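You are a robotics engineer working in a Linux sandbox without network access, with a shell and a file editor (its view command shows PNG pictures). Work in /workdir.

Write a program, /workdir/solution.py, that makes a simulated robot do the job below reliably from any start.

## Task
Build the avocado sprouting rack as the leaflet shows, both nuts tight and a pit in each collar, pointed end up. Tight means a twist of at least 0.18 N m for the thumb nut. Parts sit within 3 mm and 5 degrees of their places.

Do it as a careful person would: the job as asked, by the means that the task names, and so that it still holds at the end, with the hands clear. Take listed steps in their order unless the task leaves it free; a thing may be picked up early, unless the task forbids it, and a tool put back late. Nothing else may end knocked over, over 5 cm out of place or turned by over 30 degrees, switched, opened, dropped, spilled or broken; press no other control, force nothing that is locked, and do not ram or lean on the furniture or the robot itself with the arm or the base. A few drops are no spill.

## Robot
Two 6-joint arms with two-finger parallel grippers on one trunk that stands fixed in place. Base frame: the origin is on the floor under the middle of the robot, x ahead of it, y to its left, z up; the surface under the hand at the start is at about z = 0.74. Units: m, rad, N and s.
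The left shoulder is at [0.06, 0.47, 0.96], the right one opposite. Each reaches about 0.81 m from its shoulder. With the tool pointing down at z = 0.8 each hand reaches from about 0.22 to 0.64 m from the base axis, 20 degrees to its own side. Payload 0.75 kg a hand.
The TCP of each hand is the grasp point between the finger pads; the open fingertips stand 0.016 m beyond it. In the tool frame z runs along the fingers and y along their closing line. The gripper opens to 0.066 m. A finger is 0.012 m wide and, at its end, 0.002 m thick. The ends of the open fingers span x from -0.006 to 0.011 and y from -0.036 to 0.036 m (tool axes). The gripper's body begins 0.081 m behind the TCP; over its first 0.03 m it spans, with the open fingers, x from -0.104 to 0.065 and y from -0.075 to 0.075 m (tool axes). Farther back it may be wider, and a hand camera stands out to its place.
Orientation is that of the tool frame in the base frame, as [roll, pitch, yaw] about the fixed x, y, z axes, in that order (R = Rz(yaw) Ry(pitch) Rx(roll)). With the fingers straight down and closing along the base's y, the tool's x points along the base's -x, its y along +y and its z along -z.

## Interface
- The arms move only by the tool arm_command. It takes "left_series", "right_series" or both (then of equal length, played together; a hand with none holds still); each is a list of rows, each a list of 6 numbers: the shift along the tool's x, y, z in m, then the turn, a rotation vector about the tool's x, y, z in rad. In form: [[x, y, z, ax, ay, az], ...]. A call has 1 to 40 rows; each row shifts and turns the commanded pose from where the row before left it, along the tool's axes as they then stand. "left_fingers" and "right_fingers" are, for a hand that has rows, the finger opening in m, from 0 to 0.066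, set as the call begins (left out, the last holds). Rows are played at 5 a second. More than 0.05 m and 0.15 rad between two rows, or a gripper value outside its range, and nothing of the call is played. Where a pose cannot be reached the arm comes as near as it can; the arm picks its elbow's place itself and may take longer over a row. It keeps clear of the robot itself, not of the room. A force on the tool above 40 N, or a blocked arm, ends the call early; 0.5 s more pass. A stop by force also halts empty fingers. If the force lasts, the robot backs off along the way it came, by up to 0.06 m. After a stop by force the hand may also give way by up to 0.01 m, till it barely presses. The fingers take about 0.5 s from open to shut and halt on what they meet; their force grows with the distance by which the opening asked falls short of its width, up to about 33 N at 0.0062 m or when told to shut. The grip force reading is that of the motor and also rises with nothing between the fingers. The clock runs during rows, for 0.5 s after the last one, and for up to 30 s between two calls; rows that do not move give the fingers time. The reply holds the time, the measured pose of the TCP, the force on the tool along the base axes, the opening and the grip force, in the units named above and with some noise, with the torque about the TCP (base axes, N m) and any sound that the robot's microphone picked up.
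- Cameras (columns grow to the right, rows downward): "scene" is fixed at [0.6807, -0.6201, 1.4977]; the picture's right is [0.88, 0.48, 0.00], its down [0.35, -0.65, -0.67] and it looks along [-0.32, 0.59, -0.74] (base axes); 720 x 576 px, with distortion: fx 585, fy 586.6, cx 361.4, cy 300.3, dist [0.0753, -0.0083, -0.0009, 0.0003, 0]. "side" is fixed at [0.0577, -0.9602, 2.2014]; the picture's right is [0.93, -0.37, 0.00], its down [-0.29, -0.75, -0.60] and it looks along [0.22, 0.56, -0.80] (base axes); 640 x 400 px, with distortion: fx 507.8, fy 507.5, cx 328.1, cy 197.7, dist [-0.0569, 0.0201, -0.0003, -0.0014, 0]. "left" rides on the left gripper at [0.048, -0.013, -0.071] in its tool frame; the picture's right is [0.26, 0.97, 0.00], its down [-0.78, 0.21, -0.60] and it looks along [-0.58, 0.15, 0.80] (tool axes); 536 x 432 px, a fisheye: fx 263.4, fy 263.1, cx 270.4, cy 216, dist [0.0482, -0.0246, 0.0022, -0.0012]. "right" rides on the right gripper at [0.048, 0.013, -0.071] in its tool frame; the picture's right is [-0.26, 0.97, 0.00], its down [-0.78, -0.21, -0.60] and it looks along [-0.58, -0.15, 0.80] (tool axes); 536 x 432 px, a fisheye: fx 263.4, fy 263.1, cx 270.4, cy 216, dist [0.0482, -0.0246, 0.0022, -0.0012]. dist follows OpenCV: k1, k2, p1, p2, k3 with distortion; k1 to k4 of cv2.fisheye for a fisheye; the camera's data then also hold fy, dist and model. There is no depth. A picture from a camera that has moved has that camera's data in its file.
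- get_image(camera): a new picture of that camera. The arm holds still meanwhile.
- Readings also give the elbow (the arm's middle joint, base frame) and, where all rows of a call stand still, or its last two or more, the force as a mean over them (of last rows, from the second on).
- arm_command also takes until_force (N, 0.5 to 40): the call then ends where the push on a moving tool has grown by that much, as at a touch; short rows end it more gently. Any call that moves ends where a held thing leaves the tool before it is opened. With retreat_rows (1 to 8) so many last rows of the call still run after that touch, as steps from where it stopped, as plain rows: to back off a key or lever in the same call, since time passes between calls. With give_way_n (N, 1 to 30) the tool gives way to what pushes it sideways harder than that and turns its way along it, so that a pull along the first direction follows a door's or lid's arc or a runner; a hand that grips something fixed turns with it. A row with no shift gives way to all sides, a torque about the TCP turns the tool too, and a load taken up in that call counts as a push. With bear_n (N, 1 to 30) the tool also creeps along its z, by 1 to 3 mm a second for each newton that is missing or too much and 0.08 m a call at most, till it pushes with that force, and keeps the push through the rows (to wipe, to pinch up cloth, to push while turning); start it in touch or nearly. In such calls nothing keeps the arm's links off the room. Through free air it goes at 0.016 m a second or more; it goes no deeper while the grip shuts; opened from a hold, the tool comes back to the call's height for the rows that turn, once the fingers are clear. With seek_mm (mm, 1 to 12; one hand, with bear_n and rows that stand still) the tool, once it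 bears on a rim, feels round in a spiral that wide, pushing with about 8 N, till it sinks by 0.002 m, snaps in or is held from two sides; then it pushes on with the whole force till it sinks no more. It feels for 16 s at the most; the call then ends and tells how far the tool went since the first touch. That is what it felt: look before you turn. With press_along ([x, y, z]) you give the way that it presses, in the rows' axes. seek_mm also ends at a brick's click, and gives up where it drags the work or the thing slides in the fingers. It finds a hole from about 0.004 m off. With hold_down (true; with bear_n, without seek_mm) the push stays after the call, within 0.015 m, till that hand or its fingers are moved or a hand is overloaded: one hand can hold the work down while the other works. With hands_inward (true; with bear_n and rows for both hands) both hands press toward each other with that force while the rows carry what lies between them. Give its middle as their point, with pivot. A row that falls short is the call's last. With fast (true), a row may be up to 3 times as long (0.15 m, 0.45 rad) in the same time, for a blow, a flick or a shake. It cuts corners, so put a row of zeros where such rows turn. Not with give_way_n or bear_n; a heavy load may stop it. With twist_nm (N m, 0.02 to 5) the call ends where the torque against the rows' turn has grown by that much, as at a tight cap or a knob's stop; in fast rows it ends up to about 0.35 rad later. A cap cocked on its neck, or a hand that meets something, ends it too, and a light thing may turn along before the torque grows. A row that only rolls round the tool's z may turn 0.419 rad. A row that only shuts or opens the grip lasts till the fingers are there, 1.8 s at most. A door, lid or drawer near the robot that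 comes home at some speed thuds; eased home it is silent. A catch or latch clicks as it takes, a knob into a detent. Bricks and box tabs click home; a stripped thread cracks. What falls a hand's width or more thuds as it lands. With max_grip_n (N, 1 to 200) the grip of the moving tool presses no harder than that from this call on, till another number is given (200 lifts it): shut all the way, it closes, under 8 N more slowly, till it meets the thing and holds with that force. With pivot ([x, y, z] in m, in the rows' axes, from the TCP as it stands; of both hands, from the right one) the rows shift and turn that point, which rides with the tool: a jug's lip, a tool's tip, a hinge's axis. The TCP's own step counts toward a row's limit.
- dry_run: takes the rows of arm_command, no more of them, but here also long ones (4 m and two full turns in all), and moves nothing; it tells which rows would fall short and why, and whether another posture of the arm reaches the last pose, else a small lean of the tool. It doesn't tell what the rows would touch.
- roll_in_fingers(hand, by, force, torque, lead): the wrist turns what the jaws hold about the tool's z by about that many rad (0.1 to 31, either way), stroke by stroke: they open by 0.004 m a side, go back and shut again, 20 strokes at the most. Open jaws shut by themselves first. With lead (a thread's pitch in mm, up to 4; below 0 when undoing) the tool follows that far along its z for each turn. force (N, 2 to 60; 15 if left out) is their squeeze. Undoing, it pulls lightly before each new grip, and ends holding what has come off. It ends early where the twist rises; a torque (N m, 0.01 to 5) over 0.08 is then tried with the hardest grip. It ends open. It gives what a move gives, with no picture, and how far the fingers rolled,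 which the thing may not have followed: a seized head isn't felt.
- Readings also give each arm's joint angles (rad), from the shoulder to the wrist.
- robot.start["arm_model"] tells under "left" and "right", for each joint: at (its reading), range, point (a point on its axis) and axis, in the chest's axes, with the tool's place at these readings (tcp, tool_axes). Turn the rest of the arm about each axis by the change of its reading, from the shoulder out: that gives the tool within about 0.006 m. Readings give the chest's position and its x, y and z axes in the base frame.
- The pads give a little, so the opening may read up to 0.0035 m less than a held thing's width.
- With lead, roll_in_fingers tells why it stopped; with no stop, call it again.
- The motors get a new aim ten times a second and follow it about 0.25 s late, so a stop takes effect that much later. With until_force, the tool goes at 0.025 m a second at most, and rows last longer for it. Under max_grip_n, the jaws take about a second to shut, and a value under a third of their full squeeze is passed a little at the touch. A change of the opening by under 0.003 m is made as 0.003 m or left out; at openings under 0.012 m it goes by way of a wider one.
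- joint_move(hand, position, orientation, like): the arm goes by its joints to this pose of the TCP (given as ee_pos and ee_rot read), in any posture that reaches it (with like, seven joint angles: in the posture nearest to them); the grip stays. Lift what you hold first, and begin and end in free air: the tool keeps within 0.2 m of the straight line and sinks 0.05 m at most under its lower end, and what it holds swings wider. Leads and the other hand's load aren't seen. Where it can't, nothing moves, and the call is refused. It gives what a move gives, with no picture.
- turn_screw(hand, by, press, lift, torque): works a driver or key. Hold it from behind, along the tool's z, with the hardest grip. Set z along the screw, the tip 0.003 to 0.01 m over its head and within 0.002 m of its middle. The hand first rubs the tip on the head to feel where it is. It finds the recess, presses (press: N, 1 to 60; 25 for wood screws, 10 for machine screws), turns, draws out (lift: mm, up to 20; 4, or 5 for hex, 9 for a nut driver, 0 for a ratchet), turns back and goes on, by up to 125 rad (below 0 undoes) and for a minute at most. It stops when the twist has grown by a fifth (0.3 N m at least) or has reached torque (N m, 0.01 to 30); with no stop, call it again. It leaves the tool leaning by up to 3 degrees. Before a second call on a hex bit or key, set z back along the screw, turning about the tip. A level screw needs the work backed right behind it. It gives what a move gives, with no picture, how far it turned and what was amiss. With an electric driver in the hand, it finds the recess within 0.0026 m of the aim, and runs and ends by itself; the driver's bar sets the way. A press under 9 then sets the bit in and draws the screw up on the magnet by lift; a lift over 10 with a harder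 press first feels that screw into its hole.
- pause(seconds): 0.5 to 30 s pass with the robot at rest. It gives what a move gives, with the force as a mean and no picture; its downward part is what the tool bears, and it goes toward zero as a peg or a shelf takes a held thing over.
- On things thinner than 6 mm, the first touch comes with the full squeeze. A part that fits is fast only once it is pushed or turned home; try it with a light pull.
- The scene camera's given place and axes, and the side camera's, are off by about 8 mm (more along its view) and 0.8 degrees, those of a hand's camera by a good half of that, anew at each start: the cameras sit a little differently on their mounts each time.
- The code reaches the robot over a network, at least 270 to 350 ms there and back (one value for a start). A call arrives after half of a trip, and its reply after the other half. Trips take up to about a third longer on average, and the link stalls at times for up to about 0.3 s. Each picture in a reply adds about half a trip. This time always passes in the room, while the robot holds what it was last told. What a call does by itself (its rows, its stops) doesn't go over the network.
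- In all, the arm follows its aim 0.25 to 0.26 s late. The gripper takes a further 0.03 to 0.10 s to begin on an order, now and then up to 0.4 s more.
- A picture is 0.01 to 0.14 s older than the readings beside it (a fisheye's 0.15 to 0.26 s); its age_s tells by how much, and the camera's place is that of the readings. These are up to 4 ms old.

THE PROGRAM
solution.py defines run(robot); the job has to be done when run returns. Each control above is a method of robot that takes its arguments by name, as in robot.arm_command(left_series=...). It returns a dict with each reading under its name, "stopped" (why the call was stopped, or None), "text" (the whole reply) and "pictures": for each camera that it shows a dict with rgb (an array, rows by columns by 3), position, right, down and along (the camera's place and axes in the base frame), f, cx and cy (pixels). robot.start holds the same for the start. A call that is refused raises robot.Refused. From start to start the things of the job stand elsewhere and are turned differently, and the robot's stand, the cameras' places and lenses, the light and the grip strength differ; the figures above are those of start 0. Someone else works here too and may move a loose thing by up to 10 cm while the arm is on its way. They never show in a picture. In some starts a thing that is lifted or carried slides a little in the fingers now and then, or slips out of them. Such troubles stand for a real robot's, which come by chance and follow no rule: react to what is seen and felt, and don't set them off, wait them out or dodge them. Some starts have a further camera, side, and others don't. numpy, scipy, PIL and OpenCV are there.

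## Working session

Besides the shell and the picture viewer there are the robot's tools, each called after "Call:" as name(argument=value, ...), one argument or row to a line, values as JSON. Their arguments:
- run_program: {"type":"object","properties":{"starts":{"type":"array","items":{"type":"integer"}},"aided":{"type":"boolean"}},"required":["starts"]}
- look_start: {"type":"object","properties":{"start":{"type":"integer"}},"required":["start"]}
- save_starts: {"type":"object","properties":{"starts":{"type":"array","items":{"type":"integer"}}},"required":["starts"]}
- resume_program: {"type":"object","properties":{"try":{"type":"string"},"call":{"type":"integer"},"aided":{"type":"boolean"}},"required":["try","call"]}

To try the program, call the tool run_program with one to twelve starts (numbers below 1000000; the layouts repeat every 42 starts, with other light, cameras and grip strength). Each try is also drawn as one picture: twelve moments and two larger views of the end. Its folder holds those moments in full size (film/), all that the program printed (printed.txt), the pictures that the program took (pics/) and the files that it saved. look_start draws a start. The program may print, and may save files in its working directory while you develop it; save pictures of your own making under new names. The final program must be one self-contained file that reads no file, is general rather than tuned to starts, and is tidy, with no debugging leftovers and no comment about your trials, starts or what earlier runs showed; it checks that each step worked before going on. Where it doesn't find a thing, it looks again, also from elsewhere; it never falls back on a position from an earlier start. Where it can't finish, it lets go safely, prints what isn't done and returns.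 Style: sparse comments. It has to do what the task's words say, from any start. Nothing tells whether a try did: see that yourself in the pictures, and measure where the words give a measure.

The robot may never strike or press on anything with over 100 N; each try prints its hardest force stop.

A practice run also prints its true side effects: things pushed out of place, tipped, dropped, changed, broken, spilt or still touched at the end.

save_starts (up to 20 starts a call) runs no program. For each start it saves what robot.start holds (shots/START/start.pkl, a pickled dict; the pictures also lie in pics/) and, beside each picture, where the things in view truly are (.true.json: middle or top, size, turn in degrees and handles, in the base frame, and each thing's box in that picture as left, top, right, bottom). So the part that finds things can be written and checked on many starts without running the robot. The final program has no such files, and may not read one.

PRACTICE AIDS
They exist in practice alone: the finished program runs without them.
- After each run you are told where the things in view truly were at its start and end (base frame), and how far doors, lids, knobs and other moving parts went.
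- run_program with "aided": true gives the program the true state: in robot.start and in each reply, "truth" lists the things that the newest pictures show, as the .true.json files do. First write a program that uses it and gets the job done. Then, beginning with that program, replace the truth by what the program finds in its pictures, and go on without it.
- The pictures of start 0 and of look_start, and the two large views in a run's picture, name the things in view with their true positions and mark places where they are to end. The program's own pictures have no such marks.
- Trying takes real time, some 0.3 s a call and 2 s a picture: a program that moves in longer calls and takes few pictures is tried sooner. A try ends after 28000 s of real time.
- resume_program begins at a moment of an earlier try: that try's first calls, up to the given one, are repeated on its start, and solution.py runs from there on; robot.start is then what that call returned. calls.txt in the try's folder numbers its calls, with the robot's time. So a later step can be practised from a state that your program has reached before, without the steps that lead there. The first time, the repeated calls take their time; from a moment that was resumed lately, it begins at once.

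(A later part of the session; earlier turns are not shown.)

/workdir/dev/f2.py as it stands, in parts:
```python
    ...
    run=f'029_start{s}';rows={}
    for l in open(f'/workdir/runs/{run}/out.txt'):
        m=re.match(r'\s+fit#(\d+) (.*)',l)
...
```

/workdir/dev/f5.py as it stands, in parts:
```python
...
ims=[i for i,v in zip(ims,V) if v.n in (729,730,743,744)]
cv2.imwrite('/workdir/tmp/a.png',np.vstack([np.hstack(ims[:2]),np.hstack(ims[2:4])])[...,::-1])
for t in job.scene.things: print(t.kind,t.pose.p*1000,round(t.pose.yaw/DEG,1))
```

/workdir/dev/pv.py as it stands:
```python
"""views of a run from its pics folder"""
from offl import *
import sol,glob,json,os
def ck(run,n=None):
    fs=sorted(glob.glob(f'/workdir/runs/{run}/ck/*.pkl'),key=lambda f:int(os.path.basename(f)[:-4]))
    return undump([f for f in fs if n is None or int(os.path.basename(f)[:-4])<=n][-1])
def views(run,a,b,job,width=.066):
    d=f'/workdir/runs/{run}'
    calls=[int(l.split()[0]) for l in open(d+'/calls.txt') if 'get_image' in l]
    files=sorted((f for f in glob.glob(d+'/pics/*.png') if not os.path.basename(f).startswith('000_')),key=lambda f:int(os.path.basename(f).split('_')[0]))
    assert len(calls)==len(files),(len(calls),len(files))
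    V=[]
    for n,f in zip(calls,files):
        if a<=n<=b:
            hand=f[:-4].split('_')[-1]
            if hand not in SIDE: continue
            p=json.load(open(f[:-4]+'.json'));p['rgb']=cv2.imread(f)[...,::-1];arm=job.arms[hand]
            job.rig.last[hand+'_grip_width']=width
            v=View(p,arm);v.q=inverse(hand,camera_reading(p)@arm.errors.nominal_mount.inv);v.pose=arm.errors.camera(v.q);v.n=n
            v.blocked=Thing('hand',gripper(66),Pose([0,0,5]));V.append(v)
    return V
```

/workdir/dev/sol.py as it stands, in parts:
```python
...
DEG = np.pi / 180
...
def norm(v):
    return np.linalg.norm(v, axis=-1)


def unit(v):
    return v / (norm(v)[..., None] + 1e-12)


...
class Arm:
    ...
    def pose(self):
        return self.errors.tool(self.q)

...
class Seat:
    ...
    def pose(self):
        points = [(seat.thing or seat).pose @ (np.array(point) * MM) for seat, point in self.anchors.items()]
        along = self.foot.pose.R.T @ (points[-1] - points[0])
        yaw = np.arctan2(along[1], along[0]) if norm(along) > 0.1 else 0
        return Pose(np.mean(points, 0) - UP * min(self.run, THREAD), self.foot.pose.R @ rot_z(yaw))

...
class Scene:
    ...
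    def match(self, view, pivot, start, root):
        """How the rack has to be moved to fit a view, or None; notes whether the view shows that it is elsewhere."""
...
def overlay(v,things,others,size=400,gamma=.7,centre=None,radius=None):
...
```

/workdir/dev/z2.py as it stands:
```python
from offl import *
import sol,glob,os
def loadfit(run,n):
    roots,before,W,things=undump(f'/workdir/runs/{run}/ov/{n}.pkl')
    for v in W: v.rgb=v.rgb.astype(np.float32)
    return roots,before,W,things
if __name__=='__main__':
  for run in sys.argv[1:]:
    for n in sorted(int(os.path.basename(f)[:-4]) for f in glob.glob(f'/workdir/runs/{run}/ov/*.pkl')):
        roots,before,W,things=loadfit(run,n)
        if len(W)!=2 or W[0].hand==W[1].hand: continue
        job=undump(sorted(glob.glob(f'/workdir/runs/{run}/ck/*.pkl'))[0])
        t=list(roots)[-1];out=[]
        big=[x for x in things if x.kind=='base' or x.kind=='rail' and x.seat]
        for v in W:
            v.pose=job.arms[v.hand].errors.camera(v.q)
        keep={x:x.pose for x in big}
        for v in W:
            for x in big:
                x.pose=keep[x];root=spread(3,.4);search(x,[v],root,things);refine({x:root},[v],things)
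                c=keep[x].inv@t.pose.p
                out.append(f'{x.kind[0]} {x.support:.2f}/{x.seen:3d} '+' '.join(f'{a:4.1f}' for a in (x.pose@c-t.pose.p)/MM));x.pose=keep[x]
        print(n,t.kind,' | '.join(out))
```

```bash
cd /workdir; cat > dev/pitstat.py <<'E'
import re,glob,sys,collections,numpy as np
R=collections.defaultdict(list)
for f in sorted(glob.glob(f'/workdir/runs/{sys.argv[1]}_*/out.txt')):
    T=None;b=None
    for l in open(f):
        if l.startswith('TECH'): T=l.split()[1];b=None
        m=re.match(r'\s+(before|placed) pit off \[(.*?)\] lean (\S+) \[(.*?)\] (\w+) true tilt (\d+)',l)
        if m and T:
            row=(np.array(m[2].split(),float),float(m[3]),int(m[6]))
            if m[1]=='before': b=row
            elif b: R[T].append((b,row,f.split('/')[-2][4:]));T=None
        if l.startswith('TROUBLE') and T: R[T].append(None);T=None
for T,rows in sorted(R.items()):
    bad=rows.count(None);rows=[r for r in rows if r]
    print(T,len(rows),'troubles',bad)
    print(' true before',sorted(r[0][2] for r in rows))
    print(' true after ',sorted(r[1][2] for r in rows))
rows=[r for v in R.values() for r in v if r]
print('own vs true after')
for t in sorted({r[1][2] for r in rows}): print(t,sorted(r[1][1] for r in rows if r[1][2]==t))
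E
python3 dev/pitstat.py 030; for s in 0 1 2 4 6 8 9 10 12 15 17 19; do echo $s $(grep -h VERDICT runs/030_start$s/out.txt | tr ' ' '\n' | grep "^pit" | tr '\n' ' ') $(grep -B3 -h VERDICT runs/030_start$s/out.txt | grep checkpoint | tail -1); done
```

```text
A 47 troubles 1
 true before [1, 1, 1, 1, 2, 2, 2, 2, 2, 2, 2, 2, 2, 2, 2, 3, 3, 3, 3, 3, 3, 3, 3, 3, 3, 3, 4, 4, 4, 4, 4, 4, 4, 4, 4, 4, 4, 4, 4, 4, 4, 5, 5, 5, 6, 8, 12]
 true after  [1, 1, 2, 2, 2, 2, 2, 2, 2, 3, 3, 3, 4, 4, 4, 5, 5, 5, 5, 5, 5, 6, 6, 6, 6, 6, 6, 7, 7, 7, 8, 8, 8, 8, 9, 9, 9, 10, 10, 12, 14, 15, 16, 17, 17, 19, 20]
B 44 troubles 3
 true before [0, 0, 0, 1, 1, 1, 1, 1, 2, 2, 2, 2, 2, 2, 2, 2, 2, 2, 3, 3, 3, 3, 3, 3, 3, 3, 3, 3, 3, 3, 3, 3, 3, 3, 4, 4, 4, 4, 4, 5, 5, 6, 7, 9]
 true after  [1, 1, 2, 2, 2, 3, 3, 3, 3, 3, 4, 4, 4, 4, 4, 5, 5, 6, 6, 6, 7, 7, 7, 7, 8, 8, 8, 8, 9, 9, 10, 10, 10, 10, 11, 12, 12, 13, 14, 14, 14, 17, 20, 20]
C 44 troubles 1
 true before [0, 1, 1, 1, 1, 1, 1, 1, 1, 1, 2, 2, 2, 3, 3, 3, 3, 3, 3, 3, 4, 4, 4, 4, 4, 4, 4, 4, 4, 5, 5, 5, 5, 5, 5, 6, 6, 7, 7, 7, 7, 7, 8, 13]
 true after  [0, 1, 1, 1, 1, 1, 1, 1, 2, 2, 2, 2, 2, 2, 3, 3, 3, 3, 4, 4, 4, 4, 4, 5, 5, 5, 5, 6, 6, 6, 7, 7, 7, 8, 8, 8, 9, 9, 10, 10, 15, 17, 26, 30]
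D 44 troubles 2
 true before [1, 1, 1, 1, 1, 2, 2, 2, 2, 2, 2, 2, 2, 3, 3, 3, 3, 3, 3, 3, 3, 3, 4, 4, 4, 4, 4, 4, 4, 5, 5, 5, 5, 5, 5, 5, 5, 6, 6, 6, 7, 8, 10, 10]
 true after  [1, 1, 2, 2, 2, 3, 3, 3, 3, 3, 3, 3, 3, 4, 4, 4, 4, 4, 4, 4, 4, 5, 5, 5, 5, 5, 5, 5, 6, 6, 6, 7, 7, 9, 9, 9, 10, 10, 10, 11, 12, 14, 15, 36]
own vs true after
0 [4.0]
1 [0.3, 1.1, 1.3, 1.3, 1.5, 2.1, 2.6, 2.7, 3.1, 3.3, 3.8, 3.9, 5.3]
2 [0.3, 0.5, 0.9, 1.1, 1.2, 1.3, 1.5, 1.6, 2.0, 2.2, 2.8, 3.0, 3.1, 3.7, 4.6, 4.9, 5.1, 5.2, 6.8]
3 [0.2, 0.4, 0.7, 1.3, 1.4, 1.9, 2.1, 2.2, 2.5, 2.6, 2.7, 2.8, 3.5, 3.7, 4.0, 4.1, 4.3, 4.4, 5.8, 6.4]
4 [0.3, 1.4, 1.5, 1.5, 1.6, 1.7, 1.7, 1.7, 2.1, 2.1, 2.5, 2.5, 2.7, 2.8, 2.9, 3.8, 3.9, 4.5, 4.8, 4.9, 5.2]
5 [0.8, 1.1, 1.2, 1.5, 1.5, 1.8, 2.0, 2.0, 2.1, 2.2, 2.5, 2.8, 3.4, 4.0, 4.6, 4.6, 5.7, 6.2, 7.9]
6 [1.6, 1.6, 2.1, 2.3, 2.3, 2.8, 2.8, 2.8, 2.9, 3.2, 3.6, 5.6, 6.5, 6.9, 8.5]
7 [1.3, 1.6, 1.6, 2.6, 3.2, 4.2, 4.3, 4.7, 5.9, 6.0, 6.9, 7.0]
8 [1.6, 2.0, 2.3, 3.1, 3.1, 5.4, 5.5, 5.7, 5.8, 6.3, 7.4]
9 [0.9, 4.8, 4.8, 5.3, 5.3, 5.6, 5.8, 6.5, 7.1, 8.0]
10 [2.0, 2.6, 2.9, 3.3, 4.7, 5.3, 5.6, 6.1, 6.3, 7.4, 8.1]
11 [3.8, 8.8]
12 [2.3, 8.7, 10.1, 10.1]
13 [9.7]
14 [3.1, 5.1, 7.3, 8.0, 8.5]
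15 [4.8, 8.3, 9.3]
16 [10.8]
17 [5.0, 8.7, 8.9, 11.7]
19 [12.9]
20 [2.7, 4.5, 7.2]
26 [1.4]
30 [3.1]
36 [8.8]
0 pit-99:1,-0,z889,t2 pit-33:1,0,z889,t3 pit33:0,1,z889,t4 pit99:1,0,z889,t2 --- checkpoint 1152 t=2500.5 real=3194
1 pit-99:-0,2,z889,t2 pit-33:1,0,z888,t15 pit33:-0,1,z889,t4 pit99:-1,1,z889,t1 --- checkpoint 1365 t=3054.8 real=3898
2 pit-99:1,-1,z889,t5 pit-33:1,-1,z889,t3 pit33:0,1,z889,t4 pit99:1,2,z889,t2 --- checkpoint 1622 t=3534.7 real=4409
4 pit-99:1,-1,z889,t2 pit-33:1,-1,z889,t4 pit-33:11,191,z757,t98 pit33:1,2,z889,t2 --- checkpoint 1715 t=4289.2 real=5126
6 pit-99:0,2,z889,t1 pit-33:-2,0,z889,t3 pit33:-1,1,z889,t2 pit99:-0,-2,z889,t5 --- checkpoint 1039 t=2311.9 real=2986
8 pit-99:-0,1,z889,t1 pit-33:-1,2,z889,t2 pit33:-1,1,z889,t2 pit99:0,1,z889,t1 --- checkpoint 1697 t=3722.5 real=4590
9 pit-99:-0,1,z889,t4 pit-33:-2,1,z889,t5 pit33:-1,2,z889,t3 pit99:-1,2,z889,t1 --- checkpoint 1367 t=2777.5 real=3593
10 pit-99:-2,-0,z889,t2 pit-33:-2,1,z889,t3 pit33:-0,-0,z889,t1 pit99:-1,0,z889,t2 --- checkpoint 1159 t=2606.4 real=3339
12 pit-99:1,0,z889,t5 pit-33:1,0,z889,t3 pit33:-0,2,z889,t1 pit99:2,1,z889,t1 --- checkpoint 1224 t=2669.8 real=3324
15 pit-99:-2,-2,z889,t2 pit-33:-0,-0,z889,t5 pit33:-1,-1,z889,t1 pit99:-1,-0,z889,t4 --- checkpoint 1654 t=3345.5 real=4118
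17 pit-152:-228,-301,z1397,t35 pit-99:4,-4,z886,t50 pit-33:-1,2,z889,t4 pit33:-0,1,z889,t2 --- checkpoint 1321 t=3287.9 real=4354
19 pit-99:1,2,z889,t5 pit-33:-0,2,z889,t0 pit33:1,1,z889,t2 pit99:0,1,z889,t2 --- checkpoint 1788 t=3983.9 real=4921
```

```bash
cd /workdir; grep -n "TECH\|before pit\|placed pit\|review pit\|TROUBLE\|pick pit\|sunk\|pressed\|shut" runs/030_start10/out.txt | awk '/pick pit/{on=1} on' | cut -d: -f2- | cut -c1-150 | head -120
```

```text
pick pit by left cost 2.7 tilt 10 heading 31 lean 1
    shut 0.0342 13.6
TECH D
    pressed to -2: [ 0.7 -0.7  0.1] 1.8
    pressed to -4: [ 1.7 -1.4  0.2] 6.7
  before pit off [-0.5 -0.6 -0. ] lean 0.8 [-0.6 -0.6] holds true tilt 2 z 0.889 off [0. 0.] its tilt 1
  placed pit off [-0.5 -0.9  0.5] lean 0.4 [-0.2 -0.4] holds true tilt 3 z 0.889 off [0. 0.] its tilt 0
pick pit by left cost 4.1 tilt 25 heading 30 lean 0
    shut 0.0344 14.0
TECH C
    pressed to -2: [ 0.2 -0.1  0. ] 0.9
    pressed to -4: [ 0.6 -0.6 -0.1] 3.4
    pressed to -6: [ 0.7 -0.8  0.3] 3.1
  before pit off [-1.  -1.3 -0.5] lean 2.3 [-0.7 -2.2] holds true tilt 7 z 0.889 off [-1.  1.] its tilt 0
  placed pit off [-0.1 -0.6 -1.4] lean 2.3 [-1.6 -1.6] holds true tilt 8 z 0.889 off [-1.  1.] its tilt 0
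pick pit by left cost 1.9 tilt 0 heading -16 lean 1
    shut 0.0346 14.2
TECH A
    sunk to -0: [-0.3  0.3  1.5] 0.8 [-0.2, -0.5, 0.4]
    sunk to -2: [ 0.1 -0.1  0.4] 9.2 [1.8, -2.1, 8.8]
  before pit off [ 0.3 -0.5 -0.1] lean 0.4 [-0.2  0.4] holds true tilt 2 z 0.889 off [0. 0.] its tilt 0
  placed pit off [ 0.2 -0.4  0.2] lean 0.5 [-0.1  0.5] holds true tilt 2 z 0.889 off [0. 0.] its tilt 0
pick pit by left cost 5.6 tilt 35 heading 29 lean 1
    shut 0.0344 13.6
TECH B
  before pit off [-0.7 -1.   3.2] lean 2.3 [2.  1.2] ASKEW true tilt 9 z 0.893 off [-1.  1.] its tilt 0
  placed pit off [-0.9 -0.4 -1. ] lean 1.6 [-1.3 -0.9] holds true tilt 8 z 0.889 off [-1.  1.] its tilt 0
  review pit off [ 0.5 -0.4 -0.1] lean 2.2 [ 1.8 -1.3] holds true tilt 2 z 0.889 off [0. 0.] its tilt 0
  review pit off [-1.1 -0.6 -0.2] lean 6.6 [-6.  -2.7] ASKEW true tilt 8 z 0.889 off [-1.  1.] its tilt 0
  review pit off [-0.4 -0.8 -0.1] lean 1.5 [-1.4 -0.4] holds true tilt 3 z 0.889 off [0. 0.] its tilt 0
  review pit off [-0.6 -0.5 -0.9] lean 5.0 [-4.7 -1.7] ASKEW true tilt 8 z 0.889 off [-1.  1.] its tilt 0
pick pit by right cost 5.0 tilt 10 heading 93 lean 5
    shut 0.0344 14.4
TECH D
    pressed to -2: [0.4 0.9 1.4] 0.2
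    pressed to -4: [0.7 1.3 0.6] 0.7
    pressed to -6: [1.8 2.2 0.3] 7.7
  before pit off [ 0.  -0.6  0.1] lean 1.3 [ 0.9 -0.8] holds true tilt 2 z 0.889 off [0. 0.] its tilt 1
  placed pit off [ 0.2 -0.5  0.1] lean 2.5 [-1.7  1.8] holds true tilt 3 z 0.889 off [0. 0.] its tilt 0
pick pit by right cost 4.2 tilt 0 heading 109 lean 7
    shut 0.0333 13.7
TECH A
    sunk to -0: [1.1 1.  1.8] 1.1 [-1.0, -0.5, 0.1]
    sunk to -2: [1.3 0.7 0.8] 3.2 [-0.6, 1.0, 2.2]
  before pit off [ 0.1 -0.4  0.9] lean 0.5 [0.5 0. ] holds true tilt 4 z 0.889 off [-1.  1.] its tilt 1
  placed pit off [ 0.7 -0.4  1. ] lean 3.1 [-0.8 -3. ] holds true tilt 8 z 0.889 off [-1. -1.] its tilt 0
  review pit off [ 0.4 -0.3 -0.1] lean 2.0 [ 1.5 -1.4] holds true tilt 2 z 0.889 off [0. 0.] its tilt 0
  review pit off [ 0.8 -0.6  0.1] lean 7.1 [ 5.9 -3.8] ASKEW true tilt 8 z 0.889 off [-1. -1.] its tilt 0
  review pit off [-0.3 -0.8  0. ] lean 2.3 [-2. -1.] holds true tilt 3 z 0.889 off [0. 0.] its tilt 0
  review pit off [ 0.1 -0.8  0.1] lean 4.5 [ 0.5 -4.4] ASKEW true tilt 3 z 0.889 off [0. 0.] its tilt 0
pick pit by right cost 3.9 tilt 0 heading -12 lean 4
    shut 0.0337 13.6
TECH C
    pressed to -2: [ 1.3  1.  -0.4] 6.6
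  before pit off [-0.7  0.1 -0.2] lean 0.9 [-0.7  0.6] holds true tilt 1 z 0.889 off [0. 0.] its tilt 0
  placed pit off [-0.3 -0.1 -0.6] lean 2.6 [1.2 2.4] holds true tilt 1 z 0.889 off [0. 0.] its tilt 0
pick pit by right cost 4.4 tilt 0 heading 48 lean 7
    shut 0.0335 13.9
TECH B
  before pit off [ 0.6 -1.1  2.5] lean 1.6 [0.6 1.5] holds true tilt 4 z 0.892 off [-2. -1.] its tilt 0
  placed pit off [ 0.1 -0.4 -0.2] lean 1.6 [-1.2  1. ] holds true tilt 6 z 0.889 off [ 0. -1.] its tilt 0
  review pit off [ 0.3 -0.3  0. ] lean 2.3 [ 1.5 -1.7] holds true tilt 2 z 0.889 off [0. 0.] its tilt 0
  review pit off [0.3 0.7 0.1] lean 5.3 [3.2 4.2] ASKEW true tilt 6 z 0.889 off [ 0. -1.] its tilt 0
  review pit off [-0.3 -0.8  0.1] lean 2.3 [-2. -1.] holds true tilt 3 z 0.889 off [0. 0.] its tilt 0
  review pit off [ 0.  -0.4  0. ] lean 0.9 [-0.5 -0.8] holds true tilt 1 z 0.889 off [0. 0.] its tilt 0
pick pit by right cost 3.9 tilt 0 heading 123 lean 5
    shut 0.034 13.9
TECH D
    pressed to -2: [0.1 0.1 0.6] 0.4
    pressed to -4: [1.2 0.9 0.6] 2.7
    pressed to -6: [ 1.4  0.3 -0.7] 5.2
  before pit off [ 0.7 -0.1 -0.1] lean 4.3 [ 4.3 -0.7] holds true tilt 6 z 0.889 off [ 0. -1.] its tilt 0
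  placed pit off [1.  0.2 0.6] lean 0.9 [ 0.9 -0.1] holds true tilt 9 z 0.889 off [ 0. -1.] its tilt 0
  review pit off [ 0.2 -0.3  0. ] lean 2.4 [ 1.7 -1.6] holds true tilt 2 z 0.889 off [0. 0.] its tilt 0
  review pit off [ 1.  -0.1 -0.1] lean 7.8 [ 7.8 -0.8] ASKEW true tilt 9 z 0.889 off [ 0. -1.] its tilt 0
  review pit off [-0.2 -0.8  0.1] lean 2.8 [-2.4 -1.6] holds true tilt 3 z 0.889 off [0. 0.] its tilt 0
  review pit off [ 0.1 -0.3  0. ] lean 0.8 [-0.5 -0.5] holds true tilt 1 z 0.889 off [0. 0.] its tilt 0
pick pit by right cost 4.0 tilt 0 heading 75 lean 8
    shut 0.0337 13.8
TECH B
  before pit off [ 0.3 -1.   1.9] lean 1.3 [1.3 0.2] holds true tilt 3 z 0.89 off [-1.  0.] its tilt 0
  placed pit off [1.3 0.6 1.1] lean 5.5 [2.6 4.8] ASKEW true tilt 8 z 0.889 off [ 1. -1.] its tilt 0
pick pit by right cost 3.3 tilt 0 heading -41 lean 6
    shut 0.0337 12.7
TECH A
    sunk to -0: [-0.7 -0.2  0.7] 4.6 [-1.2, 0.0, 3.7]
    sunk to -2: [-0.3  0.1  0.7] 5.8 [-2.9, -1.5, 4.9]
  before pit off [ 0.3 -0.9  0.7] lean 0.8 [ 0.8 -0.2] holds true tilt 2 z 0.889 off [0. 0.] its tilt 0
  placed pit off [0.3 0.1 0.2] lean 6.8 [3.  6.1] ASKEW true tilt 2 z 0.889 off [0. 0.] its tilt 0
pick pit by right cost 3.9 tilt 0 heading -42 lean 7
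    shut 0.0337 13.7
TECH C
    pressed to -2: [0.8 0.5 1.7] 1.3
    pressed to -4: [1.  0.7 0.6] 5.2
  before pit off [ 0.5 -0.9  0.9] lean 2.0 [ 1.5 -1.4] holds true tilt 2 z 0.889 off [0. 0.] its tilt 0
  placed pit off [0.4 0.3 0.5] lean 5.2 [1.3 5. ] holds true tilt 2 z 0.889 off [0. 0.] its tilt 0
  review pit off [ 0.2 -0.3 -0.1] lean 2.0 [ 1.5 -1.3] holds true tilt 2 z 0.889 off [0. 0.] its tilt 0
  review pit off [ 0.  -0.4  0.1] lean 1.5 [ 1.  -1.1] holds true tilt 2 z 0.889 off [0. 0.] its tilt 0
  review pit off [-0.3 -0.8  0.1] lean 2.9 [-2.7 -0.9] holds true tilt 3 z 0.889 off [0. 0.] its tilt 0
  review pit off [ 0.1 -0.3  0. ] lean 0.8 [-0.5 -0.6] holds true tilt 1 z 0.889 off [0. 0.] its tilt 0
pick pit by left cost 5.4 tilt 10 heading -73 lean 3
    shut 0.0337 13.4
TECH A
    sunk to -0: [ 0.3 -0.  -0.7] -0.3 [3.1, -5.1, -0.3]
  before pit off [-0.5 -0.7 -0.2] lean 1.4 [-0.5 -1.3] holds true tilt 3 z 0.889 off [-1.  0.] its tilt 0
  placed pit off [-1.1 -1.3  1.7] lean 2.6 [-2.5 -0.7] holds true tilt 3 z 0.889 off [0. 0.] its tilt 0
pick pit by right cost 3.7 tilt 0 heading 122 lean 1
    shut 0.0344 14.0
TECH C
    pressed to -2: [1.8 0.8 0.5] -0.3
    pressed to -4: [2.2 1.3 0.4] 8.3
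  before pit off [-0.5  0.1  0.2] lean 0.6 [0.6 0.1] holds true tilt 1 z 0.889 off [0. 0.] its tilt 0
  placed pit off [-0.2 -0.2 -0.5] lean 3.1 [1.6 2.7] holds true tilt 1 z 0.889 off [0. 0.] its tilt 0
pick pit by left cost 4.1 tilt 0 heading 33 lean 2
    shut 0.034 13.6
TECH B
  before pit off [-1.  -1.2  1.8] lean 0.7 [-0.6  0.4] holds true tilt 1 z 0.89 off [-1.  1.] its tilt 1
  placed pit off [-0.1  0.4  0.3] lean 7.9 [4.9 6.2] ASKEW true tilt 5 z 0.889 off [ 0. -1.] its tilt 0
pick pit by right cost 3.6 tilt 0 heading 31 lean 1
    shut 0.0337 14.0
```

```bash
cd /workdir; for s in 1 2 4 6 8 9 12 15 17 19; do echo "=== $s"; grep -v "settled\|route\|align\|checkpoint" runs/030_start$s/out.txt | awk '{b[NR]=$0} /^TROUBLE/{ if(n++<8 && $0!=last){for(i=NR-4;i<=NR;i++) print b[i]; print "..."}; last=$0}' | cut -c1-170; done 2>&1 | head -190
```

```text
=== 1
      fit#670 blue 0.62/253/0.70 [-0.0 -0.0 0.1] [-0.1 -0.1 -0.1] | pit 0.67/135/0.47 [-0.3 0.3 -0.0] [1.4 1.4 -0.1]
    pressed to -2: [ 0.5 -1.1  0.5] 3.1
    pressed to -4: [ 1.7 -1.3  0.3] 6.1
      fit#678 blue 0.42/212/0.67 [3.0 -1.9 0.2] [-0.5 0.2 0.3] | pit 0.65/115/0.46 [-0.0 0.1 -0.2] [-0.7 -0.6 -0.6]
TROUBLE the blue collar is not where it should be
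...
  review nut off [ 0.7 -1.2  1.6] lean 2.1 [-0.6  2.1] holds 
pick pit by left cost 5.8 tilt 0 heading -45 lean 1
      fit#696 pit 0.04/85/0.00 [-3.4 0.2 -0.0] [0.0 0.0 -0.0]
      fit#696 pit 0.09/85/0.00 [-6.4 -4.5 -0.1] [-0.0 0.1 0.9]
TROUBLE the pit is not where it should be
...
=== 2
    height [ 0.6 -0.6 -0.2] 6.2
pick nut by right cost 0.2 tilt 10 heading 72 lean 1
      fit#390 nut 0.07/100/0.17 [-0.0 -0.2 -0.0] [0.0 -0.0 0.0]
      fit#390 nut 0.09/99/0.15 [-4.1 -5.0 0.2] [0.0 -0.0 0.4]
TROUBLE the nut is not where it should be
...
pick pit by left cost 4.2 tilt 0 heading 2 lean 5
      fit#1124 pit 0.88/80/0.91 [-0.3 -1.3 1.4] [-0.1 -0.0 0.4]
    shut 0.0342 12.7
   [#1129 arm_command] stopped in row 6 (left hand): the held thing left the tool; the commanded pose is now the measured one ['stopped in row 6 (left hand): the held thi
TROUBLE the left arm stopped in row 6 (left hand): the held thing left the tool; the commanded pose is now the measured one
...
=== 4
    sunk to -2: [3.7 3.7 2. ] 5.0 [1.6, 1.6, 3.9]
    sunk to -4: [4.2 5.  0.5] 7.2 [0.2, 1.2, 6.1]
      fit#223 nut 0.27/96/0.38 [1.1 2.3 1.7] [4.4 -2.2 1.7]
  placed nut off [0. 0. 0.] lean 0.0 [-0.  0.] holds 
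TROUBLE the nut is not where it should be
...
      fit#685 vase 0.54/204/0.41 [-0.7 0.4 0.1] [-0.1 -0.5 -0.2] | blue 0.63/360/0.62 [0.3 -0.3 -0.6] [-1.3 -0.7 -0.1]
    sunk to -2: [ 3.  -0.4  3.7] 10.1 [0.6, -0.4, 9.2]
      fit#691 vase 0.49/105/0.31 [0.4 1.0 -0.3] [-0.4 -0.2 0.5] | blue 0.61/356/0.55 [-0.1 -0.2 0.8] [-7.8 -3.1 -1.0]
    gap [ 2.9 -3.9  5.6]
TROUBLE out of the left arm's reach
...
pick red by left cost 4.5 tilt 10 heading -32 lean 1
      fit#780 red 0.65/217/0.95 [-0.3 0.6 2.3] [-0.0 -0.1 -0.3]
    shut 0.0548 12.3
   [#786 arm_command] stopped in row 6 (left hand): the held thing left the tool; the commanded pose is now the measured one ['stopped in row 6 (left hand): the held thin
TROUBLE the left arm stopped in row 6 (left hand): the held thing left the tool; the commanded pose is now the measured one
...
    sunk to -2: [-1.3 -3.3  1.6] 3.8 [-3.8, 4.5, 3.0]
    sunk to -4: [-0.4 -4.7  1.2] 10.6 [-1.3, 0.3, 9.8]
      fit#820 red 0.23/219/0.76 [-0.5 -0.9 -0.9] [-2.4 -0.7 0.4]
  placed red off [-0.  0.  0.] lean 0.0 [-0.  0.] holds true tilt 0 z 0.75
TROUBLE the red collar is not where it should be
...
TECH B
      fit#991 yellow 0.67/229/0.50 [-0.2 -0.1 -0.1] [-0.0 -0.2 0.6] | pit 0.59/103/0.41 [-1.0 0.7 -0.8] [-1.8 -5.2 -0.0]
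      fit#995 yellow 0.70/231/0.39 [-0.0 -0.0 -0.1] [-0.1 0.2 0.0] | pit 0.68/105/0.39 [-0.5 -0.0 0.7] [1.2 -1.5 0.0]
      fit#1005 yellow 0.70/219/0.36 [0.9 -0.4 -0.1] [0.2 -0.1 -0.8] | pit 0.82/101/0.36 [-0.3 0.0 0.7] [0.6 -2.2 -0.1]
TROUBLE out of the left arm's reach
...
      fit#1302 blue 0.55/236/0.41 [-1.5 -1.2 -0.4] [0.1 0.4 -0.5] | pit 0.23/68/0.07 [0.6 -0.1 2.2] [-1.3 1.2 0.1]
      fit#1302 blue 0.57/199/0.44 [-0.0 -0.0 0.0] [-0.0 0.0 0.0] | pit 0.42/107/0.44 [-9.2 -7.2 -2.4] [-2.2 1.4 -0.3]
      fit#1302 blue 0.60/195/0.44 [-0.0 0.0 -0.0] [0.0 0.0 0.1] | pit 0.42/106/0.50 [-11.4 -9.1 0.9] [-0.9 1.2 -1.0]
   [#1305 arm_command] stopped in row 2 (right hand): the held thing left the tool; the commanded pose is now the measured one ['stopped in row 2 (right hand): the held t
TROUBLE the right arm stopped in row 2 (right hand): the held thing left the tool; the commanded pose is now the measured one
...
      fit#1346 blue 0.62/250/0.84 [-0.0 0.0 0.0] [0.0 0.0 0.1] | pit 0.32/125/0.73 [0.0 -0.4 -2.1] [2.8 3.7 -0.3]
      fit#1356 blue 0.56/231/0.84 [0.1 0.1 -0.3] [0.1 -0.3 1.0] | pit 0.41/123/0.79 [-1.2 0.9 -0.2] [0.3 -1.0 -0.8]
      fit#1356 blue 0.59/220/0.84 [-0.1 -0.0 -0.1] [-0.1 -0.0 0.1] | pit 0.43/105/0.75 [-1.8 1.0 -3.7] [-2.3 -5.2 -0.6]
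      fit#1356 blue 0.57/227/0.82 [0.1 0.0 0.0] [-0.0 -0.1 -0.1] | pit 0.50/112/0.79 [0.4 -0.0 -4.2] [-5.1 -10.1 0.7]
TROUBLE out of the left arm's reach
...
    gap [-1.  -1.3  1. ]
  before pit off [ 1.1 -1.   1. ] lean 0.7 [-0.6 -0.4] holds true tilt 2 z 0.89 off [-1. -1.] its tilt 0
      fit#1510 white 0.71/250/0.37 [-0.0 0.0 -0.3] [0.2 -0.1 1.3] | pit 0.72/132/0.83 [-0.0 0.2 0.2] [-3.4 3.5 2.0]
  placed pit off [-0.  -0.1  0.2] lean 4.9 [-3.7  3.1] holds true tilt 2 z 0.889 off [0. 0.] its tilt 0
TROUBLE no hand can bring a pit to its place
...
=== 6
pick rail by left cost 6.1 tilt 20 heading -5 lean 1
      fit#151 rail 0.78/245/0.75 [-0.1 0.4 0.4] [-0.0 -0.1 -0.0]
    shut 0.0211 24.1
   [#157 arm_command] stopped in row 7 (left hand): the held thing left the tool; the commanded pose is now the measured one ['stopped in row 7 (left hand): the held thin
TROUBLE the left arm stopped in row 7 (left hand): the held thing left the tool; the commanded pose is now the measured one
...
pick pit by right cost 3.9 tilt 0 heading 79 lean 5
      fit#1148 pit 0.72/83/0.83 [-0.7 -0.9 2.7] [-0.0 0.1 0.4]
    shut 0.0344 13.7
   [#1157 arm_command] stopped in row 6 (right hand): the held thing left the tool; the commanded pose is now the measured one ['stopped in row 6 (right hand): the held t
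TROUBLE the right arm stopped in row 6 (right hand): the held thing left the tool; the commanded pose is now the measured one
...
=== 8
pick nut by right cost 1.8 tilt 30 heading -46 lean 0
      fit#196 nut 0.70/117/0.93 [-1.1 -1.4 1.7] [0.3 0.2 0.2]
    shut 0.0249 12.2
   [#202 arm_command] stopped in row 5 (right hand): the held thing left the tool; the commanded pose is now the measured one ['stopped in row 5 (right hand): the held th
TROUBLE the right arm stopped in row 5 (right hand): the held thing left the tool; the commanded pose is now the measured one
...
pick yellow by left cost 2.1 tilt 30 heading -44 lean 0
      fit#614 yellow 0.57/207/0.95 [-0.8 -0.6 1.1] [0.2 0.3 0.1]
    shut 0.0549 12.7
   [#620 arm_command] stopped in row 7 (left hand): the held thing left the tool; the commanded pose is now the measured one ['stopped in row 7 (left hand): the held thin
TROUBLE the left arm stopped in row 7 (left hand): the held thing left the tool; the commanded pose is now the measured one
...
  placed red off [3.6 2.8 2.9] lean 0.1 [-0.1 -0. ] holds true tilt 0 z 0.75
pick red by right cost 0.3 tilt 10 heading 62 lean 1
      fit#817 red 0.08/214/0.02 [1.9 -0.9 0.4] [-0.0 -0.0 -0.2]
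      fit#817 red 0.08/213/0.02 [3.9 -2.0 0.1] [-0.0 -0.1 0.1]
TROUBLE the red collar is not where it should be
...
=== 9
      fit#155 base 0.69/409/0.86 [0.0 -0.0 0.0] [-0.0 0.0 -0.0] | post 0.65/210/0.47 [0.0 -0.1 -0.1] [0.2 0.1 -0.0]
    sunk to 10: [-0.1 -0.8 14.7] 6.5 [0.0, 1.6, 5.7]
      fit#166 base 0.68/408/0.86 [0.0 0.0 0.0] [-0.0 -0.0 -0.0] | post 0.61/209/0.53 [-0.0 0.1 0.1] [-0.1 -0.0 -0.1]
    gap [ 0.5 -1.1 15.3]
TROUBLE the post does not go in
...
    sunk to -0: [ 0.4 -1.9  3.8] -0.6 [-1.9, 2.0, 0.0]
    sunk to -2: [ 1.1 -3.3  3. ] 0.6 [-0.7, 3.0, 1.2]
      fit#1313 pit 0.27/82/0.69 [0.6 0.9 2.4] [-0.3 -1.3 0.1]
  placed pit off [-0.  0. -0.] lean 0.0 [-0.  0.] holds true tilt 0 z 0.762
TROUBLE the pit is not where it should be
...
=== 12
pick rail by right cost 3.7 tilt 10 heading -2 lean 1
      fit#143 rail 0.81/248/0.81 [0.7 0.3 -0.1] [0.1 -0.1 0.0]
    shut 0.0208 32.9
   [#148 arm_command] stopped in row 7 (right hand): the held thing left the tool; the commanded pose is now the measured one ['stopped in row 7 (right hand): the held th
TROUBLE the right arm stopped in row 7 (right hand): the held thing left the tool; the commanded pose is now the measured one
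...
      fit#1230 pit 0.93/85/0.92 [-1.1 -1.1 3.2] [0.1 0.2 -0.4]
    shut 0.0328 15.9
  deliver pit by right to [ 461. -100.  870.] cost 0.5 seat
   [#1239 arm_command] stopped in row 3 (right hand): the held thing left the tool; the commanded pose is now the measured one ['stopped in row 3 (right hand): the held t
TROUBLE the right arm stopped in row 3 (right hand): the held thing left the tool; the commanded pose is now the measured one
...
=== 15
    sunk to 10: [ 0.9  0.7 15.1] 1.9 [1.2, 0.9, 0.5]
    sunk to 6: [ 0.3 -0.  13.4] 6.1 [-2.2, 0.6, 4.7]
      fit#231 base 0.60/465/0.71 [0.0 -0.0 0.0] [-0.0 -0.0 0.0] | post 0.72/203/0.59 [0.1 0.0 -0.1] [0.0 0.0 0.3]
    gap [ 0.8 -0.6 13.6]
TROUBLE the post does not go in
...
=== 17
    pressed to -6: [ 2.2 -1.2  0.3] 6.2
      fit#958 red 0.35/225/0.77 [4.0 5.2 -0.0] [0.4 -0.5 -1.1] | pit 0.54/87/0.68 [-0.6 0.6 -0.1] [0.1 1.1 0.3]
      fit#958 red 0.36/224/0.77 [-0.1 0.0 0.1] [-0.0 -0.0 -0.0] | pit 0.54/82/0.71 [-0.1 0.2 -0.4] [3.3 4.3 -0.0]
      fit#958 red 0.35/222/0.76 [-0.0 0.0 0.1] [-0.0 -0.0 0.0] | pit 0.55/81/0.71 [0.0 0.1 -0.5] [4.3 5.3 0.5]
TROUBLE the red collar is not where it should be
...
    sunk to -2: [1.3 1.1 5.5] -0.3 [0.6, 2.2, 13.9]
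      fit#1035 yellow 0.47/239/0.64 [1.5 -0.9 0.0] [0.3 -0.1 0.9] | pit 0.37/107/0.18 [0.9 0.9 -2.4] [0.4 -1.3 -0.5]
      fit#1035 yellow 0.48/239/0.63 [-0.0 0.0 -0.0] [-0.0 -0.1 -0.0] | pit 0.33/92/0.08 [-0.7 0.1 -6.8] [5.0 -4.8 -0.3]
      fit#1035 yellow 0.49/198/0.59 [0.0 0.0 -0.1] [-0.1 -0.0 -0.1] | pit 0.25/117/0.17 [10.3 8.7 -7.3] [1.3 -1.8 0.3]
TROUBLE the yellow collar is not where it should be
...
      fit#1051 pit 0.06/75/0.21 [-0.1 -0.5 0.1] [-0.1 -0.0 0.1]
      fit#1051 pit 0.07/75/0.22 [0.6 -1.5 -0.4] [-0.8 -0.5 0.0]
      fit#1051 pit 0.66/63/0.25 [-0.7 3.6 29.1] [-14.5 -5.4 0.6]
   slid [-0.0004 -0.0008 -0.0286 -0.0594  0.263  -0.0113]
TROUBLE the pit cannot be set down as it is held
...
=== 19
TECH B
      fit#1171 yellow 0.71/267/0.53 [0.1 0.0 0.1] [0.1 0.1 0.1] | pit 0.45/138/0.56 [-0.2 0.6 -1.7] [3.0 -5.2 -0.0]
      fit#1171 yellow 0.71/268/0.53 [0.0 0.0 -0.1] [-0.0 -0.1 0.1] | pit 0.47/132/0.59 [0.1 1.0 -2.7] [3.9 -6.4 -0.5]
      fit#1171 yellow 0.71/266/0.53 [-0.0 0.0 0.0] [0.0 0.0 -0.1] | pit 0.51/131/0.59 [0.2 1.2 -2.9] [3.6 -6.1 -0.5]
TROUBLE out of the right arm's reach
...
      fit#1189 pit 0.45/88/0.70 [0.7 0.6 -0.8] [-1.1 -0.1 -0.0]
    sunk to -0: [ 0.5 -2.4 -0.2] 0.2 [-1.0, -0.8, 0.8]
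      fit#1196 pit 0.13/86/0.88 [-1.6 -1.8 -1.0] [-0.1 1.0 -0.6]
  placed pit off [-0.  0. -0.] lean 0.0 [-0. -0.] holds true tilt 0 z 0.762
TROUBLE the pit is not where it should be
...
```

```bash
cd /workdir; cat > dev/pitstat2.py <<'E'
import re,glob,sys,collections,numpy as np
R=collections.defaultdict(list)
for f in sorted(glob.glob(f'/workdir/runs/{sys.argv[1]}_*/out.txt')):
    T=None;b=None
    for l in open(f):
        if l.startswith('pick pit'): w=l.split();pick=(w[3][0],int(w[7]),int(w[11]))
        if 'shut' in l: shut=float(l.split()[1])*1e3
        if 'deliver pit' in l: src=l
        if m:=re.match(r'\s+fit#(\d+)',l): n=int(m[1])
        if l.startswith('TECH'): T=l.split()[1];b=None;push=None
        if m:=re.match(r'\s+(pressed|sunk) to (\S+): \[(.*?)\] (\S+)',l): push=(m[2],m[4])
        m=re.match(r'\s+(before|placed) pit off \[(.*?)\] lean (\S+) \[(.*?)\] (\w+) true tilt (\d+)',l)
        if m and T:
            row=(np.array(m[2].split(),float),float(m[3]),int(m[6]))
            if m[1]=='before': b=row
            elif b: R[T].append((row[2],b[2],f.split('/')[-2][9:],n,pick,round(shut,1),push,b[0]));T=None
for T in sys.argv[2]:
    for r in sorted(R[T],key=lambda r:r[0]): print(T,*r)
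E
python3 dev/pitstat2.py 030 CD
```

```text
C 0 0 19 1678 ('r', 10, 10) 33.3 ('-6', '5.2') [ 0.5 -0.8  0.5]
C 1 1 0 1094 ('r', 0, 3) 33.8 ('-2', '9.3') [ 0.  -0.5  0.5]
C 1 1 10 958 ('r', 0, 4) 33.7 ('-2', '6.6') [-0.7  0.1 -0.2]
C 1 1 10 1219 ('r', 0, 1) 34.4 ('-4', '8.3') [-0.5  0.1  0.2]
C 1 1 12 948 ('r', 0, 1) 34.2 ('-4', '8.3') [ 0.4 -0.6  0.8]
C 1 1 6 852 ('l', 0, 1) 34.3 ('-4', '7.3') [-0.2 -0.7  0.3]
C 1 4 8 1448 ('r', 20, 7) 33.9 ('-2', '5.2') [ 0.9 -0.9  0.1]
C 1 1 9 1172 ('r', 0, 5) 33.3 ('-6', '8.8') [ 0.1 -0.   1.3]
C 2 1 0 872 ('l', 0, 1) 34.2 ('-4', '8.7') [-0.6 -0.6 -0.1]
C 2 1 1 1228 ('l', 10, 6) 33.2 ('-2', '7.8') [-0.5 -0.6  0.3]
C 2 2 10 1147 ('r', 0, 7) 33.7 ('-4', '5.2') [ 0.5 -0.9  0.9]
C 2 1 17 876 ('r', 20, 5) 34.5 ('-6', '7.3') [ 0.6 -0.5 -0.1]
C 2 2 6 1145 ('l', 0, 2) 34.2 ('-2', '5.1') [-0.2 -0.9  0.5]
C 2 2 8 1685 ('r', 10, 8) 34.2 ('-2', '7.0') [ 0.5 -0.9  0.4]
C 3 3 0 1185 ('r', 10, 4) 33.8 ('-4', '6.1') [ 1.  -0.7  0.3]
C 3 3 0 1398 ('l', 0, 4) 34.2 ('-4', '10.3') [-0.3 -0.5  0.6]
C 3 3 1 761 ('r', 0, 2) 33.4 ('-2', '8.0') [0.2 0.4 0.3]
C 3 3 8 1033 ('r', 0, 8) 34.4 ('-4', '7.0') [-0.4 -0.7  0.4]
C 4 4 1 1018 ('r', 0, 5) 33.9 ('-4', '10.5') [ 0.1 -0.7  1. ]
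C 4 4 12 1063 ('r', 0, 5) 34.7 ('-2', '5.9') [ 0.8 -0.5  0.7]
C 4 4 15 1458 ('r', 10, 2) 34.7 ('-2', '5.2') [ 0.3 -0.8 -0. ]
C 4 4 2 1121 ('l', 20, 4) 34.2 ('-6', '6.0') [ 0.2 -0.2 -0.5]
C 4 4 2 1220 ('l', 0, 6) 34.1 ('-4', '8.8') [-0.   0.2 -0.9]
C 5 5 6 953 ('r', 0, 7) 34.2 ('-2', '9.8') [ 0.1 -0.6  0.8]
C 5 5 8 1380 ('r', 20, 8) 34.2 ('-6', '5.3') [ 0.8 -1.   0.3]
C 5 5 9 1040 ('r', 10, 3) 34.3 ('-4', '5.1') [ 1.  -0.9  1.1]
C 5 4 9 1409 ('r', 20, 3) 33.3 ('-6', '4.1') [ 1.2 -0.8  1.1]
C 6 4 19 1366 ('r', 25, 7) 33.7 ('-6', '6.3') [ 1.3 -0.9  0.5]
C 6 6 4 1099 ('l', 25, 13) 34.0 ('-4', '6.1') [-0.9 -1.8  0.1]
C 6 5 8 1070 ('l', 30, 1) 34.7 ('-6', '5.2') [ 0.1  0.1 -0. ]
C 7 4 1 860 ('r', 0, 5) 34.5 ('-6', '6.4') [-0.  -0.6  0.5]
C 7 3 19 1436 ('r', 25, 9) 34.3 ('-6', '1.7') [ 0.4 -0.5  0.8]
C 7 7 2 1460 ('l', 10, 14) 33.8 ('-6', '6.9') [-0.9 -0.2 -0.2]
C 8 7 10 748 ('l', 25, 0) 34.4 ('-6', '3.1') [-1.  -1.3 -0.5]
C 8 6 15 1104 ('r', 25, 10) 33.9 ('-6', '6.8') [ 0.3 -0.8 -0.7]
C 8 7 2 869 ('l', 20, 1) 34.6 ('-6', '7.3') [-0.  -1.8 -0.4]
C 9 3 15 1539 ('r', 10, 8) 34.3 ('-6', '9.2') [-0.  -0.9  0.6]
C 9 7 2 1580 ('l', 0, 7) 33.8 ('-2', '8.5') [-0.6 -0.9  0.1]
C 10 5 15 1139 ('r', 25, 6) 33.9 ('-6', '6.7') [ 0.  -1.2  0.1]
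C 10 5 19 898 ('r', 20, 5) 34.0 ('-6', '4.8') [ 0.5 -1.1 -0.2]
C 15 13 1 1354 ('r', 0, 7) 34.5 ('-4', '9.5') [ 1.  -0.6  1.4]
C 17 7 4 971 ('l', 10, 1) 34.4 ('-4', '9.6') [-1.1 -1.1 -0.3]
C 26 8 19 1082 ('l', 30, 1) 34.7 ('-6', '5.7') [-1.1 -1.  -0. ]
C 30 3 17 930 ('l', 0, 5) 34.8 ('-6', '6.3') [-0.6 -0.4  0.6]
D 1 1 12 1213 ('r', 0, 6) 34.4 ('-6', '10.1') [-0.  -1.   1.1]
D 1 1 9 1132 ('r', 0, 0) 34.7 ('-6', '12.3') [ 0.1 -0.7  1.3]
D 2 1 12 893 ('r', 0, 0) 34.7 ('-2', '5.1') [0.2 0.1 0.2]
D 2 2 19 1777 ('r', 0, 5) 33.7 ('-4', '5.8') [-0.2 -0.7  0.9]
D 2 1 4 1183 ('l', 10, 2) 34.8 ('-4', '7.6') [-0.  -1.   0.7]
D 3 3 0 1289 ('r', 0, 1) 34.2 ('-2', '5.6') [ 0.3 -0.7  0.7]
D 3 3 1 1132 ('r', 0, 8) 34.3 ('-2', '8.2') [-0.1 -0.7  0.2]
D 3 2 10 713 ('l', 10, 1) 34.2 ('-4', '6.7') [-0.5 -0.6 -0. ]
D 3 2 10 887 ('r', 10, 5) 34.4 ('-6', '7.7') [ 0.  -0.6  0.1]
D 3 3 17 803 ('l', 10, 7) 34.5 ('-2', '6.5') [-0.4 -0.1 -0.8]
D 3 2 2 834 ('l', 10, 1) 34.6 ('-4', '9.0') [-0.5 -0.6  0.4]
D 3 2 6 778 ('l', 0, 1) 34.4 ('-2', '7.8') [-0.5 -0.2 -0. ]
D 3 2 9 1442 ('r', 10, 2) 33.6 ('-6', '10.3') [ 0.5 -0.8  0.9]
D 4 4 0 806 ('l', 10, 1) 33.8 ('-4', '7.3') [-0.6 -0.6 -0. ]
D 4 3 0 1139 ('r', 0, 4) 33.8 ('-4', '8.0') [ 0.5 -0.6  0.3]
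D 4 4 15 1172 ('r', 25, 6) 34.3 ('-2', '5.1') [ 0.2 -0.6 -0.3]
D 4 2 19 1141 ('r', 0, 3) 34.3 ('-4', '6.7') [ 0.2 -0.6  1.2]
D 4 5 2 1301 ('l', 20, 12) 34.6 ('-4', '5.7') [-0.7 -0.6 -0.6]
D 4 3 4 1416 ('r', 20, 4) 34.4 ('-4', '8.9') [ 1.1 -1.4  1. ]
D 4 3 8 1240 ('r', 10, 6) 33.6 ('-2', '7.1') [ 0.3 -1.1  1.2]
D 4 3 8 1551 ('r', 0, 6) 33.9 ('-4', '8.8') [ 0.2 -0.7  0.5]
D 5 5 1 1277 ('r', 0, 5) 33.7 ('-2', '6.7') [-0.1 -0.7 -0. ]
D 5 5 10 1297 ('r', 0, 1) 33.7 ('-4', '6.4') [ 1.1 -0.4  0.2]
D 5 5 15 1317 ('r', 20, 10) 34.3 ('-6', '5.5') [-0.5 -0.3 -0.8]
D 5 4 19 1331 ('r', 20, 6) 34.3 ('-4', '5.2') [ 0.4 -1.4  0.5]
D 5 5 6 1029 ('r', 0, 8) 34.3 ('-4', '9.5') [0.8 0.3 0.3]
D 5 4 8 1177 ('r', 10, 5) 33.3 ('-4', '7.1') [ 0.5 -0.8  0.9]
D 5 3 9 931 ('l', 20, 9) 33.9 ('-6', '4.7') [-1.2 -0.1 -0. ]
D 6 2 1 894 ('l', 10, 1) 34.5 ('-6', '2.9') [-0.4 -0.   1. ]
D 6 5 2 1417 ('r', 25, 5) 33.9 ('-6', '2.8') [ 0.3 -0.9  0.3]
D 6 6 6 1109 ('r', 0, 2) 34.4 ('-6', '8.8') [0.2 0.9 0.3]
D 7 4 19 1603 ('r', 25, 9) 33.7 ('-6', '3.2') [ 0.9 -0.3  0.7]
D 7 3 8 1524 ('r', 10, 9) 33.6 ('-4', '7.9') [ 0.6 -1.2  1.2]
D 9 1 0 974 ('l', 10, 5) 33.5 ('-2', '6.1') [ 0.5 -0.2  2.1]
D 9 6 10 1025 ('r', 0, 5) 34.0 ('-6', '5.2') [ 0.7 -0.1 -0.1]
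D 9 5 19 929 ('r', 10, 7) 33.3 ('-6', '5.8') [ 0.6 -0.6  0.1]
D 10 4 15 1590 ('r', 20, 9) 33.5 ('-6', '5.7') [-0.1 -0.3 -0.3]
D 10 8 2 1547 ('l', 0, 6) 33.9 ('-4', '5.2') [-0.3  0.  -0.4]
D 10 5 8 906 ('r', 10, 3) 34.7 ('-6', '3.2') [ 0.4 -0.6  0.4]
D 11 4 15 1022 ('r', 25, 11) 34.3 ('-4', '5.3') [ 0.5 -0.4  0.1]
D 12 6 4 910 ('l', 25, 1) 34.8 ('-6', '7.0') [-0.4 -0.5 -0. ]
D 14 7 2 1023 ('l', 30, 1) 34.6 ('-6', '1.8') [0.3 1.  1.4]
D 15 10 19 1400 ('r', 25, 6) 34.0 ('-4', '5.2') [ 1.  -0.4  0.5]
D 36 10 4 1283 ('l', 25, 9) 33.3 ('-4', '7.2') [-0.  -0.8  1.2]
```

```bash
cd /workdir/dev; cat > f6.py <<'E'
from pv import *
from z2 import loadfit
import re
def cases(run,label):
    for l in open(f'/workdir/runs/{run}/out.txt'):
        if m:=re.match(r'\s+fit#(\d+)',l): n=int(m[1])
        if m:=re.match(r'\s+'+label+r' pit off \[(.*?)\] lean (\S+) \[(.*?)\] (\w+) true tilt (\d+) z (\S+) off',l): yield n,float(m[2]),int(m[5])
if __name__=='__main__':
    ims=[]
    for run,ns in (('030_start10',sys.argv[2:]),):
        for n,own,true in cases(run,sys.argv[1]):
            if ns and str(n) not in ns: continue
            roots,before,W,things=loadfit(run,n);t=list(roots)[-1]
            print(n,own,true,[round(np.arcsin(unit(v.pose.p-t.middle)[2])/DEG) for v in W],[round(norm(v.pose.p-t.middle)*1e3) for v in W])
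            ims.append(np.vstack([cv2.putText(overlay(v,[t],things,size=300),f'{n} {own} {true}',(5,20),0,.6,(255,255,0),2) for v in W]))
    cv2.imwrite('/workdir/tmp/a.png',np.hstack(ims[:5])[...,::-1])
E
python3 f6.py before; python3 f6.py before 748 $(python3 f6.py before | awk '$3>=6{print $1}')
```

```text
708 0.8 2 [48, 13] [93, 218]
743 2.3 7 [32, 12] [93, 177]
780 0.4 2 [58, 13] [93, 177]
835 2.3 9 [20, 10] [92, 181]
882 1.3 2 [49, 13] [96, 214]
913 0.5 4 [56, 28] [101, 275]
953 0.9 1 [60, 12] [99, 215]
982 1.6 4 [57, 13] [102, 216]
1020 4.3 6 [59, 12] [99, 218]
1072 1.3 3 [59, 11] [98, 216]
1109 0.8 2 [58, 12] [99, 179]
1142 2.0 2 [64, 12] [97, 225]
1183 1.4 3 [47, 28] [97, 279]
1214 0.6 1 [61, 15] [97, 277]
1265 0.7 1 [58, 12] [94, 218]
1292 2.9 5 [58, 14] [99, 216]
1319 0.7 3 [47, 29] [96, 275]
1365 0.5 0 [63, 13] [98, 216]
743 2.3 7 [32, 12] [93, 177]
835 2.3 9 [20, 10] [92, 181]
1020 4.3 6 [59, 12] [99, 218]
```

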